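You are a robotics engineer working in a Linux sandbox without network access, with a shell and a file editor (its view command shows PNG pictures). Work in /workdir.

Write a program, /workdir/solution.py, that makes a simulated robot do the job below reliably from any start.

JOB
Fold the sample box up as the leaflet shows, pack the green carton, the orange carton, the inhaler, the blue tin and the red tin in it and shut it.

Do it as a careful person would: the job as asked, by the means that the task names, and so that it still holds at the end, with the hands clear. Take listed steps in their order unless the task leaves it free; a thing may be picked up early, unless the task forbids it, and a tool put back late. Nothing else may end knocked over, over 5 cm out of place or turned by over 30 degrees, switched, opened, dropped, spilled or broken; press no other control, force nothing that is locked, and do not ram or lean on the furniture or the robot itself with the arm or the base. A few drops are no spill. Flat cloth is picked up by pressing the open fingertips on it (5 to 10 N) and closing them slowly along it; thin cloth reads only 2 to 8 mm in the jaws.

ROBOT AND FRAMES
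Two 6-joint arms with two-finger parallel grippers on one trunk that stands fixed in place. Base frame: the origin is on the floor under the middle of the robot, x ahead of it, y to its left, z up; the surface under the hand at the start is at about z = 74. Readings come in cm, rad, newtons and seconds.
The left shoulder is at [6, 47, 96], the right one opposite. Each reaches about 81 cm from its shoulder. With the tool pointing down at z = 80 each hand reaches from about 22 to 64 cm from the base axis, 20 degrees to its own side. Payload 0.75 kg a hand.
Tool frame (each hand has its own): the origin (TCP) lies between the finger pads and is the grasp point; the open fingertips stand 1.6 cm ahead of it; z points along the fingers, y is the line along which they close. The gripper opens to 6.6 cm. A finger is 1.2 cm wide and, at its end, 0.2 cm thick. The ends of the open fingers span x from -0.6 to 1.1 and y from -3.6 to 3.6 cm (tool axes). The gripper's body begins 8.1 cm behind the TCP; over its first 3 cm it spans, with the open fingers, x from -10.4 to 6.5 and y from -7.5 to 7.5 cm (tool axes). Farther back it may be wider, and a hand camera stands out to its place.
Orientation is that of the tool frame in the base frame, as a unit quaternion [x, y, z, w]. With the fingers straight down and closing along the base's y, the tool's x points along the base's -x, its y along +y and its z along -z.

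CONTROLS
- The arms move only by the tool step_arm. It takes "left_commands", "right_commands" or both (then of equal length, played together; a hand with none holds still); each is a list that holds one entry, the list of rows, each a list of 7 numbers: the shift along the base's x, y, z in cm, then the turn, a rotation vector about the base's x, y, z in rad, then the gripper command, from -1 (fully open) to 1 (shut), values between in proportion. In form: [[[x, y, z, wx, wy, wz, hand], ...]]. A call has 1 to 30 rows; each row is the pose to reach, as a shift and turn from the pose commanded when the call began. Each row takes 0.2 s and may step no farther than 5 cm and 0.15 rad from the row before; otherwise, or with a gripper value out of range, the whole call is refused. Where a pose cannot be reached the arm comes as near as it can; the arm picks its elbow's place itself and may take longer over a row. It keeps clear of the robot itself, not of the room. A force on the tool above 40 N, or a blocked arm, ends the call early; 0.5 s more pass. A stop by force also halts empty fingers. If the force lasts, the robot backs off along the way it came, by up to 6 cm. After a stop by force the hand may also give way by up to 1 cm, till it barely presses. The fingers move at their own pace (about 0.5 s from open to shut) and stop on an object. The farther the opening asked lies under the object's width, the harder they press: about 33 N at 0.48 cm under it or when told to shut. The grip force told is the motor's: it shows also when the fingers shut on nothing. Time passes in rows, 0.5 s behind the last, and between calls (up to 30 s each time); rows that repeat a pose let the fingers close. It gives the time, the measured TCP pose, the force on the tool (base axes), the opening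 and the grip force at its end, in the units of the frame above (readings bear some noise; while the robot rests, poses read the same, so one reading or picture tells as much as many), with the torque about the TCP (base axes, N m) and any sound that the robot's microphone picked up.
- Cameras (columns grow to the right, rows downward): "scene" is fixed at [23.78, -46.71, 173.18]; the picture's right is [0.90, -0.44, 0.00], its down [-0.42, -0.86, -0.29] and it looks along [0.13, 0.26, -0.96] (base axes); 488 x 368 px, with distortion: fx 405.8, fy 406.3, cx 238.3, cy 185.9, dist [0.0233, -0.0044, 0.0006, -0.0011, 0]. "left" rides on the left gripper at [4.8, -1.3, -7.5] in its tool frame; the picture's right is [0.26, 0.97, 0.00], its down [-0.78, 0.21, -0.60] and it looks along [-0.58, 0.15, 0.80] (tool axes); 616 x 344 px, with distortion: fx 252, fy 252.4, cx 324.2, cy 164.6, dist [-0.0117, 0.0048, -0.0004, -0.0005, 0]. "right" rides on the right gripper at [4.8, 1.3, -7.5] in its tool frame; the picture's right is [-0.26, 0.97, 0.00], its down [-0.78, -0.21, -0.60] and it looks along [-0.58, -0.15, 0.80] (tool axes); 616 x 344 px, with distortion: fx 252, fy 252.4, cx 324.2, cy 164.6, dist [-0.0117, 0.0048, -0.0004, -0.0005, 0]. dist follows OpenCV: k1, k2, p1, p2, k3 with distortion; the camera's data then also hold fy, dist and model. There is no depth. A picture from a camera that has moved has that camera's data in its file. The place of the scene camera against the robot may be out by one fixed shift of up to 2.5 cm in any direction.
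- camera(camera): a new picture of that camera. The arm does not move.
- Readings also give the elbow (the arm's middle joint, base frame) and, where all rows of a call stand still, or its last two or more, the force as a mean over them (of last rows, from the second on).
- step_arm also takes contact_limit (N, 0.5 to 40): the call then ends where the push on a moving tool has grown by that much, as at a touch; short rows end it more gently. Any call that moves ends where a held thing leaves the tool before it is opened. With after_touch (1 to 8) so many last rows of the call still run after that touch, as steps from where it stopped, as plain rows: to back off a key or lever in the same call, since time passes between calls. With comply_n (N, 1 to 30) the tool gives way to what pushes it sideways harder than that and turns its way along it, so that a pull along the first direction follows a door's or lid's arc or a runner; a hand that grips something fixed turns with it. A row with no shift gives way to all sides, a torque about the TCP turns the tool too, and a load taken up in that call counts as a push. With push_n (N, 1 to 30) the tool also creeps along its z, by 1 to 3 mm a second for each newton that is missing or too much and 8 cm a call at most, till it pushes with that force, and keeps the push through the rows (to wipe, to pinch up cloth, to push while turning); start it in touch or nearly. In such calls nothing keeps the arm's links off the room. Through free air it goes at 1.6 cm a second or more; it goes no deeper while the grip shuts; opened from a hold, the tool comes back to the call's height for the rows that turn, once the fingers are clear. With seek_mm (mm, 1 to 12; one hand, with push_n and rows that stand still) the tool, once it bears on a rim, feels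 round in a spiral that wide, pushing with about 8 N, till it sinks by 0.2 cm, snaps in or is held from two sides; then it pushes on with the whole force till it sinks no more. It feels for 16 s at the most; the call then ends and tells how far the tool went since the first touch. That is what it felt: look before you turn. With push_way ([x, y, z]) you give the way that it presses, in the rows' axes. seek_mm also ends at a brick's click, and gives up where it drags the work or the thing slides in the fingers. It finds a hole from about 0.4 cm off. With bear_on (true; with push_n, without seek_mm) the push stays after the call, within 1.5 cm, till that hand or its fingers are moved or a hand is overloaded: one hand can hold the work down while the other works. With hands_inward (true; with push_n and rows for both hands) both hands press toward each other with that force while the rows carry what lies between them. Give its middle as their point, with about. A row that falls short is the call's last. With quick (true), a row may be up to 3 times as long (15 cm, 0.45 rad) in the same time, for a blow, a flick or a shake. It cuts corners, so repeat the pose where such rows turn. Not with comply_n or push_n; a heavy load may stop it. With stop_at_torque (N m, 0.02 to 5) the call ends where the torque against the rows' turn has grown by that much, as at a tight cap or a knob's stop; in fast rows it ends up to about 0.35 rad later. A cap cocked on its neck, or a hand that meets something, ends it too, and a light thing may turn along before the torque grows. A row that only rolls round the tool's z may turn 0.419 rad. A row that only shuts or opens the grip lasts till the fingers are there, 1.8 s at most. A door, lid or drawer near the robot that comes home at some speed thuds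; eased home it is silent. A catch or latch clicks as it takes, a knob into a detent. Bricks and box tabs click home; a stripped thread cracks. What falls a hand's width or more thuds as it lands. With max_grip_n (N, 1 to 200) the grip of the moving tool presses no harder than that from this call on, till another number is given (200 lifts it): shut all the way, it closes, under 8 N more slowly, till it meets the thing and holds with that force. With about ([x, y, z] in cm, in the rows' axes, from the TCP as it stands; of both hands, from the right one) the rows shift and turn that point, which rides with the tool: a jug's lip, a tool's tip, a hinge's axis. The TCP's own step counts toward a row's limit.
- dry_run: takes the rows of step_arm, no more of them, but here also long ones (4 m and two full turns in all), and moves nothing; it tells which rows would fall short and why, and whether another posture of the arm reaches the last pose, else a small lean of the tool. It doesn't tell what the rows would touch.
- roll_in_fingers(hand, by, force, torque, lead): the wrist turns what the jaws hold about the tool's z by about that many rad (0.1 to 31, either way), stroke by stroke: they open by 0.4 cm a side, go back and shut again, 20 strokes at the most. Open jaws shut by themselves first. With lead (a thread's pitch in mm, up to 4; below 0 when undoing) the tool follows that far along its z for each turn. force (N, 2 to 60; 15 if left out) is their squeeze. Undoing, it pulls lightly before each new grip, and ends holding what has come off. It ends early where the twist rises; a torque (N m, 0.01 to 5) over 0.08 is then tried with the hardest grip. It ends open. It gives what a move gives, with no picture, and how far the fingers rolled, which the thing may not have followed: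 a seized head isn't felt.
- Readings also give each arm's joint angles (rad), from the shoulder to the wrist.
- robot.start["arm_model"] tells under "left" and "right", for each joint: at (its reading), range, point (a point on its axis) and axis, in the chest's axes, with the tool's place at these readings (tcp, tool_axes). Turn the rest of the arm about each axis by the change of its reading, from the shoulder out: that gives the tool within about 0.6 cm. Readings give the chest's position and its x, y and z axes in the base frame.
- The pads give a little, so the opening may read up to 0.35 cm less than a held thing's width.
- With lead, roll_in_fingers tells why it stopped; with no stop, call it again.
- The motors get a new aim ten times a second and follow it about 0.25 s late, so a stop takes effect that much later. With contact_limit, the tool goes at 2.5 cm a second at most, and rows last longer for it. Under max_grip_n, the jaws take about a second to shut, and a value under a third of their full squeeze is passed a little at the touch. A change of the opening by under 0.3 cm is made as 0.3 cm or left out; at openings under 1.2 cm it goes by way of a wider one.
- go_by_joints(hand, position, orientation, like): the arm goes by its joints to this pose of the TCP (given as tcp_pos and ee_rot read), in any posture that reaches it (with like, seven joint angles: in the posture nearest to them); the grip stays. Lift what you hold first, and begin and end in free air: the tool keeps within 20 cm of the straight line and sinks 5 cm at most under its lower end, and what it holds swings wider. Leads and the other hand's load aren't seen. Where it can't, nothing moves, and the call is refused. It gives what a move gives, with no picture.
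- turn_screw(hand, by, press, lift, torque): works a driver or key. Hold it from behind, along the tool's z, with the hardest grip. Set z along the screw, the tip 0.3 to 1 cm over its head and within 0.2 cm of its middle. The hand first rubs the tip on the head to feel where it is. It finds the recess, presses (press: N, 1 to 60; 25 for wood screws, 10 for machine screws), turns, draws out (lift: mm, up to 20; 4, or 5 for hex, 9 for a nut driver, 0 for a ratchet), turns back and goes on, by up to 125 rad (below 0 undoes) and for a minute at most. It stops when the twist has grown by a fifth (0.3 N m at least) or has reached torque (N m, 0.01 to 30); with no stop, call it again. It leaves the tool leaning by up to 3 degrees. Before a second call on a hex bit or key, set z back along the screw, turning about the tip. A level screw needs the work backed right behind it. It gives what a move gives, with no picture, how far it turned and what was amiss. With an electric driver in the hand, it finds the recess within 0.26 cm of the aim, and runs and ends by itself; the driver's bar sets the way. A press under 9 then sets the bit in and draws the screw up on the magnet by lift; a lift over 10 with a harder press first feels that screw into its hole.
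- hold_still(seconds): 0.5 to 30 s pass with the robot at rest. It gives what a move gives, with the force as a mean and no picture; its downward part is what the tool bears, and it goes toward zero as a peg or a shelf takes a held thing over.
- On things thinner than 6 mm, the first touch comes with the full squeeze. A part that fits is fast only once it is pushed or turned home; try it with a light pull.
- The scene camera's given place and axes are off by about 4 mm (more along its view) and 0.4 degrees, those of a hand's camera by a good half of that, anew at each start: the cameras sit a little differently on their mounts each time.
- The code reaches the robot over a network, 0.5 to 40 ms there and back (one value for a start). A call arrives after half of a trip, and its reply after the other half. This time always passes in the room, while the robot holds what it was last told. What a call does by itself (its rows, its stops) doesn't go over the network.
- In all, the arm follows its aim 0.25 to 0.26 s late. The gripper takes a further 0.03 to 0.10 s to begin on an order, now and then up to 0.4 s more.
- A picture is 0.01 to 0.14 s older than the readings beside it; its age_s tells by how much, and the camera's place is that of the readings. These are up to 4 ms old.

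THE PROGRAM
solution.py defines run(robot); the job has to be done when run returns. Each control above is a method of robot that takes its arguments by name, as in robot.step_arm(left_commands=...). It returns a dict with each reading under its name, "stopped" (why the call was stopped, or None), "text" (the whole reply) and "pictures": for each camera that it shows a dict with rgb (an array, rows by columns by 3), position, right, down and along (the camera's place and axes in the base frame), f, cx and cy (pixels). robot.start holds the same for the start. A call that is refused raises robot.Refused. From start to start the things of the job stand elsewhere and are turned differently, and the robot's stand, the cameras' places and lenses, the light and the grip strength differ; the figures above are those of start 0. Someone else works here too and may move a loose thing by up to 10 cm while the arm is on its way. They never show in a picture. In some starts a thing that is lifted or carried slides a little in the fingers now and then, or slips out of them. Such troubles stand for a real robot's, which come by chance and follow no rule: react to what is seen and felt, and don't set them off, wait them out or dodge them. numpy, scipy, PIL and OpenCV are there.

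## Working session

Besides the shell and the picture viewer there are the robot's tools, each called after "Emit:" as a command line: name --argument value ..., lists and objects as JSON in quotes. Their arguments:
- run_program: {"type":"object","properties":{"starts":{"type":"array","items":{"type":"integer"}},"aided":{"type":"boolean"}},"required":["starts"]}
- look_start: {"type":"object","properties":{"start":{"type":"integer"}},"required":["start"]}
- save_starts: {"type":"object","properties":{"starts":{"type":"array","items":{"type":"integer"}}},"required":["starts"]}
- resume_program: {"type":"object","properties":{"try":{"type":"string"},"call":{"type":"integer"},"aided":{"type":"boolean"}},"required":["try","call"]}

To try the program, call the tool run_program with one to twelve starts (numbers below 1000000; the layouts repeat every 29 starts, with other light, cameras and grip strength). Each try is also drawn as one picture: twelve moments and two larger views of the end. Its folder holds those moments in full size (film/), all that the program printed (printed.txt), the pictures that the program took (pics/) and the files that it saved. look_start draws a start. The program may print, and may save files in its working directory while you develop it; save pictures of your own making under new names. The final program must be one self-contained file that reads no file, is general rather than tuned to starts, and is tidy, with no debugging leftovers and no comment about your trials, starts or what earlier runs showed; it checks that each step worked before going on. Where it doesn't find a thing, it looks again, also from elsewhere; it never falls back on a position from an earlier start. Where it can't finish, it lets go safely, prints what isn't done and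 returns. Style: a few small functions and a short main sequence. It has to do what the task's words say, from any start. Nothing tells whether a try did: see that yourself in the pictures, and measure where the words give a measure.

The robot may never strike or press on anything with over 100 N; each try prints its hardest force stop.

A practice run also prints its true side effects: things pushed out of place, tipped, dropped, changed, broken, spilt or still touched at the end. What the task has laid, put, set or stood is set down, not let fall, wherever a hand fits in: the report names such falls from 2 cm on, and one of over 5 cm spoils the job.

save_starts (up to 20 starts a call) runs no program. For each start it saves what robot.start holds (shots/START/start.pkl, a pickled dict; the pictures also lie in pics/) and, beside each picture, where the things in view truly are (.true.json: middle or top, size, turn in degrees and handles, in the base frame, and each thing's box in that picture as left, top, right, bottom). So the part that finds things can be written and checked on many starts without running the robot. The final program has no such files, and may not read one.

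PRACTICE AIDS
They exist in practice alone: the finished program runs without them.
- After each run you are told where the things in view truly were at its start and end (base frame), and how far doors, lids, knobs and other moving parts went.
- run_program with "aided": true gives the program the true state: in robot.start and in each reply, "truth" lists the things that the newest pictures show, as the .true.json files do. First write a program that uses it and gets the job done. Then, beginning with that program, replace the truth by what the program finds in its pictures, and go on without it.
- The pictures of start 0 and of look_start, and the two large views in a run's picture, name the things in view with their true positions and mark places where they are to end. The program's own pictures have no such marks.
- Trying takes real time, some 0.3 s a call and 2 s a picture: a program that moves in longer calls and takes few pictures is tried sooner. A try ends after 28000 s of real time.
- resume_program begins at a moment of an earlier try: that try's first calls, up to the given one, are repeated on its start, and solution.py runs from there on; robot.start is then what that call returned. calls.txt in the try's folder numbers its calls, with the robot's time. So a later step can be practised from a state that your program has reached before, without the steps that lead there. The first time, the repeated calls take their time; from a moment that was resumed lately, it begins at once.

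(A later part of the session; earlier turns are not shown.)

```bash
cd /workdir; wc -l src/*.py; cat src/p6.py src/p7.py
```

```text
  137 src/p1.py
  115 src/p2.py
  347 src/p3.py
  210 src/p4.py
  251 src/p5.py
  186 src/p6.py
  260 src/p7.py
  163 src/p8.py
   16 src/p9.py
 1685 total
# ---------------------------------------------------------------- folding a panel up from the table

LOCKED = {'front': 89.5, 'top': 82, 'inner': 97, 'far side': 89.5, 'near side': 89.5, 'far front ear': 90, 'near front ear': 90}


def stroke(arm, C, side, panel, angle):
    """Hold the card down with one fingertip, catch the panel's edge with the other, and swing it up while closing."""
    def low(tilt, width, x, above=0):
        return C @ jaws(side, tilt, width, x, max(CARD, -width * np.sin(tilt * DEG)) + above), width

    def pivot(axis=0):
        return at(inv(C) @ arm.pose(), TIP + Y * side * arm.opening() / 2)[axis]
    length = panel.span(angle)
    x, tilt = polar(angle) @ (length, CARD / 2) + 0.5 - OPEN, -4.5 if angle < 9 else -0.5
    arm.travel(low(tilt, OPEN, x + 1, 4.5)[0])
    arm.move(low(tilt, OPEN, x + 0.8, 2.5), low(tilt, OPEN, x, 1.2), free=True)
    if angle < 9:
        arm.land(low(tilt, OPEN, x)[0])
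        for k in range(2, 6):
            arm.press(low(tilt, OPEN, x - 0.4 * k), force=4, speed=2, rub=-5 * C[:3, 0], finger=-side * 3.3, rest=1)
            if pivot() < x - 0.7:
                break
        x = pivot()
        arm.press(low(tilt, OPEN, x), *[low(4.2 * f - 4.7, OPEN - 0.8 * f, x + 0.2 * f) for f in fractions(6)],
                  force=15, speed=5, rub=-2.5 * C[:3, 0], max_grip_n=11)
    else:
        arm.land(low(tilt, OPEN, x)[0], finger=side * 3.3)
        x = pivot()
        arm.press(low(0, OPEN, x), low(1, 5.9, x), force=15, speed=3, max_grip_n=11, finger=side * 3.3, rest=2)
    x, behind = pivot(), arm.opening() + 0.1 - length * np.cos(angle * DEG)
    width = arm.opening() - (behind * (0.32 + angle / 70) if angle < 27 else 0.8)
    arm.width = width - 0.45 if angle < 27 else max(0, length * np.cos((panel.most - 47) * DEG))
    with suppress(Failed):
        arm.press(C @ jaws(side, 47, width, x), force=15, speed=3, finger=side * width / 2, rest=8, holding=True,
                  max_grip_n=panel.grip if angle < 27 else 11)
    arm.sunk(arm.goal[2, 3] - arm.pose()[2, 3])
    arm.width, x, z = arm.opening(), pivot(), pivot(2) - CARD
    with suppress(Failed):
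        arm.press(low(47, min(OPEN, arm.width + 1), x, z), low(3, OPEN, x, z), force=3, finger=side * 3, max_grip_n=200, speed=8)
    arm.move(low(0, OPEN, x, z + 2), free=True)


def bend_over(arm, C, side, panel, angle):
    """Hold the card down with one fingertip and lead the standing panel far over with the other, so that it sets upright."""
    length = panel.span(angle)
    back, lever = min(4.8, 5.9 - polar(angle) @ (length, CARD / 2)), 1.7 + 0.3 * length

    def hand(tilt, width, z=CARD):
        return C @ jaws(side, tilt, width, -back, z), width

    def leading(angle):
        d = polar(angle, lever) + polar(angle - 90, CARD / 2) + (back, -CARD / 2)
        return hand(np.arctan2(d[1], d[0]) / DEG, norm(d))
    way = [leading(a) for a in np.linspace(85, panel.most, 6)]
    arm.travel(hand(0, OPEN, 7)[0])
    arm.move(hand(2, OPEN, 1.5), free=True)
    arm.land(hand(2, OPEN)[0], finger=side * 3)
    arm.press(hand(5, back + 1.2), way[0], force=4, speed=6, finger=side * 3)
    with suppress(Failed):
        arm.press(*way[:4], speed=5, finger=side * 1.5)
        arm.press(*way[3:], force=16 if length > 4.5 else 13, speed=4, rest=12)
    with suppress(Failed):
        arm.press(way[4], way[2], way[0], hand(10, OPEN), force=3, finger=side * 2, speed=8)
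    arm.move(hand(0, OPEN, 2), free=True)


class Panel:
    """A panel that is folded up from the table till it rests at `goal` degrees, being bent to `most` for that.

    Others are the panels that may bend along with it; grip is how hard it may be squeezed by its edge.
    """

    def __init__(self, name, length, goal, most, middle=0, offset=0, others=(), grip=11):
        self.name, self.length, self.goal, self.most, self.others, self.grip = name, length, goal, most, others, grip

        def poses(along, side):
            return [self.frame(along) @ T for T in (jaws(side, -4.5, OPEN, length - 6.1, 0.52), jaws(side, 27, 4.5, -0.3),
                                                    jaws(side, 47, 4.5, -0.3), *[jaws(side, tilt, 3, -4.2 * (goal > 70)) for tilt in (30, 44)])]
        self.frame = lambda along: crease(name, middle + along) @ shift(offset, 0, 0)
        self.stance = Stance('right', poses, (0,) if middle else (0, -2.5, 2.5), SIDES)

    def angle(self, job):
        return job.angle(self.name) + (job.angle('inner') if self.name == 'top' else 0)

    def span(self, angle):
        return self.length - (0.55 * min(1, angle / 30) if self.name == 'front' else 0)

    def fold(self, job, later=()):
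        def act():
            if self.name == 'front' and self.angle(job) < 9 and FRONT_WALL[0].angle(job) < 68:
                FRONT_WALL[0].fold(job, later)
            job.make_room(self.stance, later=later)
            along, side = job.choose(self.stance)
            angle = self.angle(job)
            (stroke if angle < 13.5 * self.span(angle) else bend_over)(job.right, job.box() @ self.frame(along), side, self, angle)
            job.overlook(job.right, self.frame(0)[:3, 3])
            job.look(guesses(min(angle + 28, self.goal + 8)))

        def guesses(angle=None):
            angle = job.angle(self.name) if angle is None else angle
            return {self.name: angle, **{name: job.angle(name) for name in self.others}}
        job.attempts(14, f'the {self.name} does not stand', lambda: self.angle(job) >= self.goal, act, guesses)


SIDE_WALLS = [Panel(end + 'side', 4.87, 77, 149, others=(end + 'front ear', end + 'back ear')) for end in ('far ', 'near ')]
FRONT_WALL = [Panel('top', 5.03, 77, 152, offset=0.34, others=['inner'], grip=7), Panel('front', 5.55, 37, 135, others=['top'])]
LID_PARTS = [Panel('flap', 3.99, 55, 104), Panel('far wing', 4.06, 89, 172, -20.1), Panel('near wing', 4.06, 89, 172, -20.1)]


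# ---------------------------------------------------------------- the ears

def sweep(name, side, f, out=2.6, z=CARD):
    """One fingertip pins the floor while the other, from `out` beside the wall, leads an ear in as f goes from 0 to 1."""
    corner = np.array([1 if 'far' in name else -1, 1 if 'front' in name else -1])

    def spot(angle, r):
        return corner * ((9.15, 6.83) + polar(angle + 90, r))
    pin = spot(142, 3)
    ahead = np.sqrt(OPEN ** 2 - (9.15 + out - abs(pin[0])) ** 2) - 6.83 + abs(pin[1])
    first, far = -np.arctan2(out, ahead) / DEG, np.hypot(out, ahead)
    d = spot(first + (134 - first) * f, far + (3 - far) * min(1, 2 * f) ** 2) - pin
    width = min(OPEN, norm(d))
    return lying(*pin, np.arctan2(d[1], d[0]) / DEG, 0) @ jaws(side, 4 - 40 * max(0, f - 0.8), width, 0, z), width


EARS = {name: Stance('right', lambda side: [sweep(name, side, f)[0] for f in (0, 0.5, 1)], SIDES)
        for name in ('far front ear', 'far back ear', 'near back ear', 'near front ear')}


def fold_ear(job, name, later):
    panel = SIDE_WALLS['near' in name]
    arm, wall = job.right, panel.name

    def act():
        if job.angle(wall) < 70 and max(map(job.angle, panel.others)) < 30:
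            panel.fold(job, later)
        job.make_room(EARS[name], later=later)
        (side,), out = job.choose(EARS[name]), 4.68 * np.cos(job.angle(wall) * DEG) + 2.1 - 0.05 * min(0, job.angle(name))

        def hand(f, z=CARD):
            T, width = sweep(name, side, f, min(out, 4.1), z)
            return job.box() @ T, width
        way = [hand(f) for f in np.linspace(0, 1, 12)]
        arm.travel(hand(0, 6.5)[0])
        arm.settle()
        arm.move(hand(0, 1.2), free=True)
        arm.land(way[0][0], finger=side * 3)
        with suppress(Failed):
            arm.press(*way, force=15, finger=side * 1.5, rest=12, speed=9)
        arm.press(*way[-2:-8:-1], force=4, finger=side * 1.5)
        arm.move(shift(0, 0, 7) @ arm.goal, free=True)
        job.overlook(arm, at(inv(job.box()), arm.goal[:3, 3]))
        job.look({name: 72, wall: 78})
    job.attempts(4, f'the {name} does not stay in', lambda: job.angle(name) > 52, act, lambda: {name: 20, wall: 80})
    straighten(job, wall, later)


PINCH = {wall.name: Stance('right', lambda side: [crease(wall.name) @ jaws(side, 0, 4.4, -1.2, 1)], SIDES, slack=1)
         for wall in SIDE_WALLS}


def straighten(job, wall, later=()):
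    """Pinch a side wall that leans out and bend it a little past upright."""
    def act():
        job.make_room(PINCH[wall], later=later)
        arm, C, (side,) = job.right, job.box() @ crease(wall), job.choose(PINCH[wall])
        arm.travel(C @ jaws(side, 0, 4.4, 4.87 * np.cos(job.angle(wall) * DEG) - 2.5, 5.5), 4.4)
        arm.move(C @ jaws(side, 0, 4.4, -1.2, 1), (C @ jaws(side, 0, 0.3, -0.15, 1), 0.3), 0, C @ jaws(side, 14, 0.3, -0.35, 1), rest=6)
        arm.move((C @ jaws(side, 0, 4, -1.5, 1.5), 4), C @ jaws(side, 0, 4, -1.5, 6.5), free=True)
        job.overlook(arm, crease(wall)[:3, 3])
        job.look({wall: 81})
    with suppress(Failed):
        job.attempts(2, f'the {wall} leans', lambda: job.angle(wall) > 76, act, lambda: {wall: 80})


def fold_walls(job):
    """Leaflet steps 2 to 4: the side walls, the ears, and the front wall with its top creased."""
    steps = [panel.stance for panel in SIDE_WALLS] + list(EARS.values()) + [panel.stance for panel in FRONT_WALL]
    for panel in sorted(SIDE_WALLS, key=lambda panel: -min(0, panel.stance.room(job.room, job.box()).max())):
        panel.fold(job, steps[2:])
    for k, name in enumerate(EARS):
        fold_ear(job, name, steps[3 + k:])
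    for panel in FRONT_WALL:
        panel.fold(job, steps[-1:])


# ---------------------------------------------------------------- rolling the front wall over the ears

ACROSS = lying(0, 0, 90, 0)     # x along v


def leaning(degrees):
    """Fingers that point down, and by so much toward the back of the box."""
    return -np.r_[0, polar(degrees)[::-1]]


def pinning(side):
    return tool(leaning(-35), side * X, np.array([0, -3, 0.45]))


def rolling(lean, side, tilt, width, x, z):
    """Jaws that close along v. As they come upright they lean sideways, which lengthens the arm's reach."""
    return ACROSS @ jaws(side, tilt, width, x, z, lean * np.clip(1.45 + tilt / 25, 0, 1))


PIN = Stance('right', lambda side: [pinning(side)], SIDES)
ROLL = Stance('left', lambda lean, side: [rolling(lean, side, *args) for args in (
    (-45, OPEN, 5.6, 6.4), (-36, 5.5, 2.9, 6.5), (-20, 5, 2.4, 4.9), (2, 1, 6.3, 0.7))], (0, 10, 20), SIDES)


def bear_on(arm, T, width):
    """Hold the floor of the box down till this hand is moved again."""
    arm.travel(T @ shift(0, 0, -8), width)
    arm.settle()
    arm.land(T)
    arm.press(T, force=15, rest=4, bear_on=True)


def roll_over(arm, B, lean, side, start):
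    """Push the front wall upright with one finger and lead the inner wall down behind the ears with the other."""
    def pushing(angle, tilt, width=OPEN, gap=0):
        outer = (7.16, CARD / 2) + polar(angle, 3.6) + polar(angle - 90, CARD / 2) + polar(tilt, gap)
        return B @ rolling(lean, side, tilt, width, *outer - polar(tilt, width)), width

    def leading(angle, tilt, gap=0):
        inner = (6.48, 5.05) + polar(angle, 3.9) + polar(angle - 90, CARD / 2)
        width = (7.3 - inner[0]) / np.cos(tilt * DEG) - gap
        return B @ rolling(lean, side, tilt, width, *inner), width
    first = pushing(start, -42, gap=0.75)[0]
    arm.travel(first @ shift(0, 0, -5), over=12)
    arm.settle()
    for way in ([first], [pushing(max(a, start), -43) for a in (0, 58, 70)], [pushing(a, -45) for a in (80, 90)],
                [pushing(90, -47, w) for w in (6, 5.6)]):
        arm.follow(*way, tries=3)
    for step in ((160, -36), (175, -27), (190, -20), (197, -17), (205, -14), (212, -11, 0.1), (220, -9, 0.2)):
        arm.insist(leading(*step), tries=3, rest=2)


def squeeze_home(arm, B, lean, side):
    """Squeeze the two walls together low down, rocking the fingers till the tabs click into their slots."""
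    def hand(tilt, width, z):
        return B @ rolling(lean, side, tilt, width, 7.3 - width * np.cos(tilt * DEG), z + lean / 100)
    arm.insist((hand(-4, 3.9, 1.4), 3.9))
    for _ in range(3):
        for width, z in ((3.6, 0.65), (2.6, 0.6)):
            arm.insist((hand(0, width, z), width), tries=3)
        arm.insist((hand(0, 1.9, 0.6), 0), tries=1, rest=8, max_grip_n=200)
        for _ in range(5):
            for tilt, z in ((-11, 0.8), (1, 0.6)):
                arm.insist(hand(tilt, arm.opening() - 0.15, z), tries=1, rest=3)
            if arm.clicks >= 2 and arm.opening() < 1:
                return
    if arm.opening() > 0.9:
        arm.insist((hand(0, OPEN, 1), OPEN), (B @ rolling(lean, side, -20, OPEN, 1.5, 4.5), OPEN))
        raise Failed('the tabs do not take')


def lock_front(job):
    """Leaflet step 5."""
    def act():
        job.make_room(ROLL, PIN)
        arm, way = job.left, job.choose(ROLL)
        job.park(job.right)
        arm.travel(shift(0, 6, 9) @ job.box() @ ROLL.poses[ROLL.choices.index(way), 0], over=14)
        job.look()
        bear_on(job.right, job.box() @ pinning(*job.choose(PIN)), 3)
        guesses.update(front=50, top=68, inner=20)
        if job.angle('front') < 72:
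            roll_over(arm, job.box(), *way, job.angle('front'))
        else:
            arm.travel(job.box() @ rolling(*way, 0, 6, 3, 6.5), 6)
            arm.settle()
            arm.move(job.box() @ rolling(*way, 0, 6, 3, 1.8), speed=6)
        guesses.update(front=80, top=82, inner=85)
        squeeze_home(arm, job.box(), *way)
        job.release()
        for name, angle in LOCKED.items():
            job.belief.expect(name, angle, 0.5)
        job.locked = True
        job.park(arm)
        job.look({'front': 90})
        job.locked = job.angle('front') > 80
    guesses = {}
    for panel in SIDE_WALLS:
        straighten(job, panel.name)
    job.attempts(5, 'the front wall is not locked', lambda: job.locked, act, lambda: guesses)


def crease_lid(job):
    """The folds of leaflet step 7, which are made while the table still backs the lid."""
    for k, panel in enumerate(LID_PARTS):
        panel.fold(job, [p.stance for p in LID_PARTS[k + 1:]])


# ---------------------------------------------------------------- raising the back wall and the lid

def on_lid(back, lid, flap=0, panel='lid'):
    angles = {'back': back, 'lid': lid, 'flap': flap}
    return panel_frames([angles.get(name, 0) * DEG for name in NAMES])[NAMES.index(panel)]


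def spreading(end, side, width, z=CARD):
    return lying(6 * end, -9.9, 90 - 9 * end, 0) @ jaws(side, 25, width, 0, z), width


def on_wing(side, back, lid=0):
    return on_lid(back, lid) @ tool(leaning(-45), side * X, np.array([8.6, -19.5, 2]))


def holding_down(v):
    return tool(leaning(23), Y, np.array([-4, v, 0.4]))


SPREAD = {end: Stance('right', lambda side: [spreading(end, side, w)[0] for w in (0.2, OPEN)], SIDES) for end in SIDES}
HOLD = Stance('left', lambda v: [holding_down(v)], (-1, 0.3))
RAISE = Stance('right', lambda side: [on_wing(side, back, 4) for back in (0, 45, 90)], SIDES)


def spread_ear(job, end):
    """Stand behind a back ear and open the fingers, so that it sets square and lets the back wall come up."""
    name = ('far' if end > 0 else 'near') + ' back ear'

    def act():
        job.make_room(SPREAD[end], later=[*SPREAD.values(), HOLD, RAISE])
        arm, B, (side,) = job.right, job.box(), job.choose(SPREAD[end])
        arm.travel(B @ spreading(end, side, 0.2, 6.5)[0], 0.2)
        arm.settle()
        arm.land(B @ spreading(end, side, 0.2)[0])
        arm.press((B @ spreading(end, side, OPEN)[0], OPEN), force=10, finger=side * 2, speed=4, rest=10)
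        arm.press((B @ spreading(end, side, 3)[0], 3), force=4, finger=side * 2, speed=6)
        arm.move(shift(0, 0, 7) @ arm.goal, free=True)
        job.overlook(arm, (6 * end, -7, 0))
        job.belief.expect(name, 86, 3)
        job.look()
    with suppress(Failed):
        job.attempts(3, f'the {name} is in the way', lambda: job.angle(name) > 79, act)


def raise_lid(job):
    """Leaflet step 6: with the floor held down, the lid is led up by a wing till the back wall stands."""
    def act():
        job.make_room(RAISE, HOLD, LOWER, TUCK, *SLOTS.values(), least=-0.1)
        job.make_room(RAISE, HOLD, later=(LOWER, TUCK, *SLOTS.values()), least=0.1)
        arm, B, (side,) = job.right, job.box(), job.choose(RAISE)
        first = B @ on_wing(side, job.angle('back'), job.angle('lid'))
        arm.travel(first @ shift(0, 0, -5), 3)
        bear_on(job.left, B @ holding_down(*job.choose(HOLD)), 0.2)
        arm.settle()
        arm.move(first, 0, max_grip_n=200)
        arm.move(*[B @ on_wing(side, back, 4) for back in range(10, 81, 10) if back > job.angle('back')], speed=8, holding=True)
        arm.follow(B @ on_wing(side, 90, 4), holding=True, rest=7)
        arm.move(*[B @ on_wing(side, back, 95 - back) for back in (80, 70, 60, 50, 40, 28)], speed=8, rest=12)
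        arm.move(B @ on_wing(side, 34, 50), B @ on_wing(side, 40, 33), speed=8)
        arm.move(3, arm.goal @ shift(0, 0, -6))
        job.park(arm)
        job.clear()
        job.look({'back': 38, 'lid': 30})
    for end in SIDES:
        spread_ear(job, end)
    job.attempts(5, 'the back wall does not stand', lambda: job.angle('back') > 30, act, lambda: {'back': 20, 'lid': 5})


# ---------------------------------------------------------------- shutting

def lid_spot(back, lid, gap=0):
    return at(on_lid(back, lid), (0, -16.24, -0.25 - gap))


def pushing_lid(side, back, lid, gap=0):
    return tool(leaning(-55 + max(0, back + lid - 70) / 3), side * X, lid_spot(back, lid, gap))


def astride(side, lid, behind=-7.5, width=None):
    """One fingertip on the lid and the other behind the back wall, or, with a width given, still above it."""
    d = lid_spot(90, lid)[1:] - (behind, 4.1)
    lean, width = (25, width) if width else (np.arctan2(d[1], d[0]) / DEG, norm(d))
    return tool(leaning(-lean), side * Y, lid_spot(90, lid), side * width / 2), width


def fronting(way, v, z):
    lean, side = way
    return tool(leaning(lean), side * X, np.array([0, v, z]))


def on_flap(way, lid, flap, gap=0):
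    return fronting(way, *at(on_lid(90, lid, flap, 'flap'), (0, -27.56, -0.25 - gap))[1:])


LOWER = Stance('right', lambda side, turned: [pushing_lid(side, 42, 20), pushing_lid(side, 90, 55), astride(turned, 55, width=0.2)[0],
                                              astride(turned, 62)[0], astride(turned, 92)[0]], SIDES, SIDES)
TUCK = Stance('left', lambda *way: [fronting(way, 10.5, 4), fronting(way, 7.5, 4), on_flap(way, 66, 108)], (45, 36), SIDES)


def lower_lid(job, side, turned):
    """Push the lid over till its wings are in, and end astride its crease."""
    arm, B, back, lid = job.right, job.box(), job.angle('back'), job.angle('lid')
    first = B @ pushing_lid(side, back, lid, 1)
    arm.travel(shift(*-5 * B[:3, 1]) @ first, 0.2, over=23)
    arm.move(first, free=True)
    arm.settle()
    for angles in ((back, lid), (65, lid + 3), (90, min(lid + 10, 50)), (90, 55)):
        arm.follow(B @ pushing_lid(side, *angles))
    arm.move(*[(B @ astride(turned, 55, width=w)[0], w) for w in (0.2, 6.4)], speed=8)
    for behind in (-8.2, -7.5):
        T, width = astride(turned, 62, behind)
        arm.follow((B @ T, width))


def tuck_flap(job, way, turned):
    """Bend the flap back with the left hand while the right lowers the lid, and push the lid home."""
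    left, right, B = job.left, job.right, job.box()

    def lower(lid):
        T, width = astride(turned, lid)
        right.follow((B @ T, width), speed=5)
    left.move(B @ fronting(way, 10.5, 5), B @ fronting(way, 10.5, 10.5), B @ on_flap(way, 62, job.angle('flap'), 1.2), free=True)
    left.settle()
    left.follow(B @ on_flap(way, 62, 85), speed=5)
    for lid, flap in ((66, 108), (71, 108), (76, 104)):
        left.follow(B @ on_flap(way, lid, flap), speed=5)
        lower(lid)
    left.move(left.goal @ shift(0, 0, -2), speed=5)
    for lid in (84, 93):
        lower(lid)
    right.move(OPEN, shift(*Z - 0.3 * B[:3, 1]) @ right.goal)
    right.move(shift(*8 * Z - 4 * B[:3, 1]) @ right.goal, free=True)


def shut_lid(job):
    """Leaflet step 8."""
    def act():
        job.make_room(LOWER, TUCK, least=-1)
        way, (side, turned), B = job.choose(TUCK), job.choose(LOWER), job.box()
        job.left.travel(B @ fronting(way, 9.5, 4), over=10)
        job.left.settle()
        job.left.move(B @ fronting(way, 7.5, 4), speed=5)
        lower_lid(job, side, turned)
        tuck_flap(job, way, turned)
        job.park(job.left)
        job.overlook(job.right, (0, 0, 0), 22)
        job.belief.expect('flap', 88, 3)
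        job.look({'back': 88, 'lid': 92})
    job.attempts(4, 'the lid does not stay shut', lambda: job.angle('back') + job.angle('lid') > 174, act,
                 lambda: {'back': 45, 'lid': 45})
```

```bash
cd /workdir; cat src/p8.py src/p9.py
```

```text
# ---------------------------------------------------------------- packing

LEANS = np.arange(-40, 41, 10)
FINGERS = np.array([(0.2 + x * (0.65 + 0.42 * back), y * (0.2 + 0.47 * back), 1.6 - back)
                    for back in np.arange(0, 9.1, 0.5) for x in SIDES for y in SIDES])


def gripping(sample, spin, lean, tilt=0):
    """The tool pose, in a sample's frame, with the open fingers astride it and touching what it lies on."""
    R = rot(X * tilt * DEG) @ rot(Y * lean * DEG)
    tip = (-lean / 50, 0, 0.75 * np.sin(abs(lean) * DEG) + OPEN / 2 * np.sin(abs(tilt) * DEG))
    return lying(*sample.grip, spin, 0) @ pose(R, tip) @ tool(-Z, Y, 0)


def in_slot(sample, yaw):
    return lying(*sample.slot, yaw, CARD + 0.55)


def outside(P):
    """How far points (box frame) lie outside the walls."""
    return np.maximum(np.abs(P[..., 0]) - 9.15, np.abs(P[..., 1]) - 6.7)


def box_gap(T, width):
    """The room that the hand has, at poses in the box frame, from the walls and the raised lid."""
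    P = at(T, np.r_[FINGERS + np.sign(FINGERS) * Y * width / 2, HULL[2:]])
    ring = outside(P)
    walls = np.maximum(ring * np.sign(ring[..., :4].mean(-1, keepdims=True)) - 0.2, P[..., 2] - 5.2)
    lid = np.max([P[..., 1] + 6.7 + 0.35 * P[..., 2], np.abs(P[..., 0]) - 10, P[..., 2] - 20], 0)
    return np.minimum(walls, lid).min(-1)


def slot_stance(sample):
    """The ways of setting a sample down in its place that keep the hand off the walls."""
    yaws = range(0, 360, 30) if sample.round else (90, -90)
    stance = Stance('left', lambda spin, lean, yaw: [in_slot(sample, yaw) @ gripping(sample, spin, lean)],
                    [0] if sample.round else (0, 180), LEANS[1:-1], yaws, slack=0.9)
    stance.keep(box_gap(stance.poses[:, 0], sample.width + 0.3) > -0.45)
    return stance


SLOTS = {sample.name: slot_stance(sample) for sample in SAMPLES}


def plan_packing(job, sample, T):
    """The grip on a sample that lies at T, and the pose (box frame) in which the hand sets it down."""
    def worth(spare):
        return np.minimum(spare, 1.5) + 3 * np.minimum(spare, 0)
    room, B, slot = job.room, job.box(), SLOTS[sample.name]
    ways = ([0], LEANS, range(0, 360, 20), [0]) if sample.round else ((0, 180), LEANS, (-27, -20, -10, 0, 10, 20, 27), range(-18, 19, 9))
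    spin, lean, skew, tilt = lattice(*ways)
    picks = np.array([T @ gripping(sample, *args) for args in zip(spin + skew, lean, tilt)])
    raised = shift(0, 0, 1.5) @ picks
    pick = np.minimum(room.for_hand(-1, raised[:, None]), box_gap(inv(B) @ raised, sample.width + 1.5)) + 0.7
    if T[2, 3] < room.board[2, 3] - 0.3:
        pick = np.minimum(pick, (np.abs(at(inv(room.board) @ picks, HULL[:2])[..., :2]) - (8, 14)).max(-1).min(-1) - 0.7)
    pick = job.varied(worth(pick)) - 0.015 * np.abs(lean) - 0.007 * tilt ** 2 - 0.04 * np.abs(skew) * (not sample.round)
    pick -= 0.25 * np.maximum(norm(wrist(-1, picks), axis=1) - 56.5, 0)
    place = worth(slot.room(room, B)) + np.minimum(box_gap(slot.poses[:, 0], sample.width + 0.3), 0.5)
    end_spin, end_lean, _ = np.transpose(slot.choices)
    roll = np.abs(ik(-1, picks)[:, None, 5] - ik(-1, B @ slot.poses[:, 0])[:, 5])
    score = pick[:, None] + place - 0.003 * (lean[:, None] - end_lean) ** 2 - 99 * (spin[:, None] != end_spin) - 0.1 * roll
    i, j = np.unravel_index(score.argmax(), score.shape)
    job.debug = (lean[i], skew[i], tilt[i], end_lean[j], round(pick[i], 1), round(place[j], 1), round(roll[i, j], 1))
    return inv(T) @ picks[i], slot.poses[j, 0]


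def searches(job, T):
    """The latest views, and then the left hand's and the scene's from above T and from other places over the table."""
    yield from sorted(job.views, key=lambda view: view.name != 'left')
    for p in (T[:2, 3], *at(job.room.board, (Y * 8, Y * -8))[:, :2], job.box()[:2, 3], (50, 0), (32, 25)):
        job.overlook(job.left, at(inv(job.box()), (*p, TABLE)), 22, (3, 0, 7))
        job.views = [job.view('left'), job.view('scene')]
        yield from job.views


def locate(job, sample):
    """Find a sample, first near where it was last seen."""
    last, trust = job.seen.get(sample.name, job.room.board), 1.25 if packed(job, sample) else 1
    for k, view in enumerate(searches(job, last)):
        T, quality = sample.find(view, last if k < 5 else lying(45, 5, 0), 15 if k < 5 else 35, job.room, trust)
        if quality > 0.24:
            job.seen[sample.name] = T
            return T
    raise Failed(f'the {sample.name} is not to be seen')


def approach(job, sample):
    """Bring the open hand over a sample till its camera finds it where it was expected."""
    arm, T = job.left, locate(job, sample)
    for _ in range(5):
        need(not packed(job, sample))
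        grip, place = plan_packing(job, sample, T)
        arm.travel(T @ grip @ shift(0, 0, -6), OPEN)
        job.views, last = [job.view('left'), job.view('scene')], T
        T = locate(job, sample)
        T = T @ lying(0, 0, (heading(last) - heading(T)) * sample.round, 0)
        if np.abs(at(T, sample.points) - at(last, sample.points)).max() < 1.5:
            return T @ grip, place
    raise Failed(f'the {sample.name} cannot be made out')


def haul(job, T, held):
    """The way to T with these points held in the hand: low over the other samples, and just high enough over the box's walls."""
    way = job.left.route(T, 4.4)[:-1]
    way = way[:1] * 3 + [between(A, B, f) for A, B in zip(way, way[1:]) for f in fractions(4)]
    rise = [np.interp(outside(at(inv(job.box()) @ P, held)).min(), (2, 8), (7, 4.8)) - at(P, np.r_[held, HULL])[:, 2].min() for P in way]
    return [shift(0, 0, max(0, TABLE + up)) @ P for P, up in zip(way, rise)]


def packed(job, sample):
    """Whether it was seen in the box, clear of where the lid's wings and flap come down."""
    P = at(inv(job.box()) @ job.seen.get(sample.name, job.room.board), sample.points)
    return np.abs(P[:, 0]).max() < 8.5 and -7.5 < P[:, 1].min() and P[:, 1].max() < 5.9


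def take(arm, sample, T):
    """Feel for what the sample lies on, and grip: level jaws just above that, tilted jaws with their lower tip on it."""
    arm.move((T @ shift(0, 0, -2.8), min(OPEN, sample.width + 3)), free=True)
    arm.settle()
    tilt = T[2, 1]
    if abs(tilt) < 0.05:
        arm.land(T)
        arm.move(shift(0, 0, arm.pose()[2, 3] - T[2, 3] + 0.4) @ T, free=True)
        arm.move(sample.width - 1.2, max_grip_n=20, rest=3)
    else:
        arm.land(T, -3 * np.sign(tilt), 7)
        arm.press((shift(0, 0, -1.7 * abs(tilt)) @ arm.goal, sample.width - 1.2), force=5, speed=4, max_grip_n=20, rest=3)
    need(abs(arm.opening() - sample.width) < 0.7)
    arm.width = 0


def pack(job, sample):
    def act():
        arm, (pick, place) = job.left, approach(job, sample)
        take(arm, sample, pick)
        T, S = job.box() @ place, job.seen[sample.name]
        arm.move(*haul(job, T, at(inv(arm.pose()) @ S, sample.points)), free=True, holding=True)
        need(abs(arm.opening() - sample.width) < 0.7)
        arm.settle()
        arm.move(T, speed=6, holding=True)
        job.seen[sample.name] = T @ inv(pick) @ S
        arm.move(sample.width + 0.6, max_grip_n=200, rest=2)
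        arm.move(T @ shift(0, 0, -3), shift(0, 0, 5) @ T @ shift(0, 0, -3), free=True)
        job.overlook(arm, (0, 0, 0), 17)
        job.look()
        locate(job, sample)
    job.attempts(5, f'the {sample.name} is not in the box', lambda: packed(job, sample), act)


def pack_all(job):
    job.make_room(*SLOTS.values(), later=(LOWER, TUCK), least=-1)
    job.clear()
    job.room.load = 0
    for _ in range(2):
        for sample in SAMPLES:
            pack(job, sample)
        for sample in SAMPLES:
            with suppress(Failed):
                locate(job, sample)
    need(all(packed(job, sample) for sample in SAMPLES), 'not all of the samples lie in the box')


# ---------------------------------------------------------------- the job

STEPS = (('find the things', survey), ('fold the walls', fold_walls), ('lock the front wall', lock_front),
         ('crease the lid', crease_lid), ('raise the lid', raise_lid), ('pack the samples', pack_all),
         ('shut the lid', shut_lid))


def run(robot):
    job = Job(robot)
    for k, (_, step) in enumerate(STEPS):
        try:
            step(job)
        except (Failed, robot.Refused) as error:
            job.release()
            print(f'Stopped, as {error}. Not done: ' + ', '.join(name for name, _ in STEPS[k:]))
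            return
```

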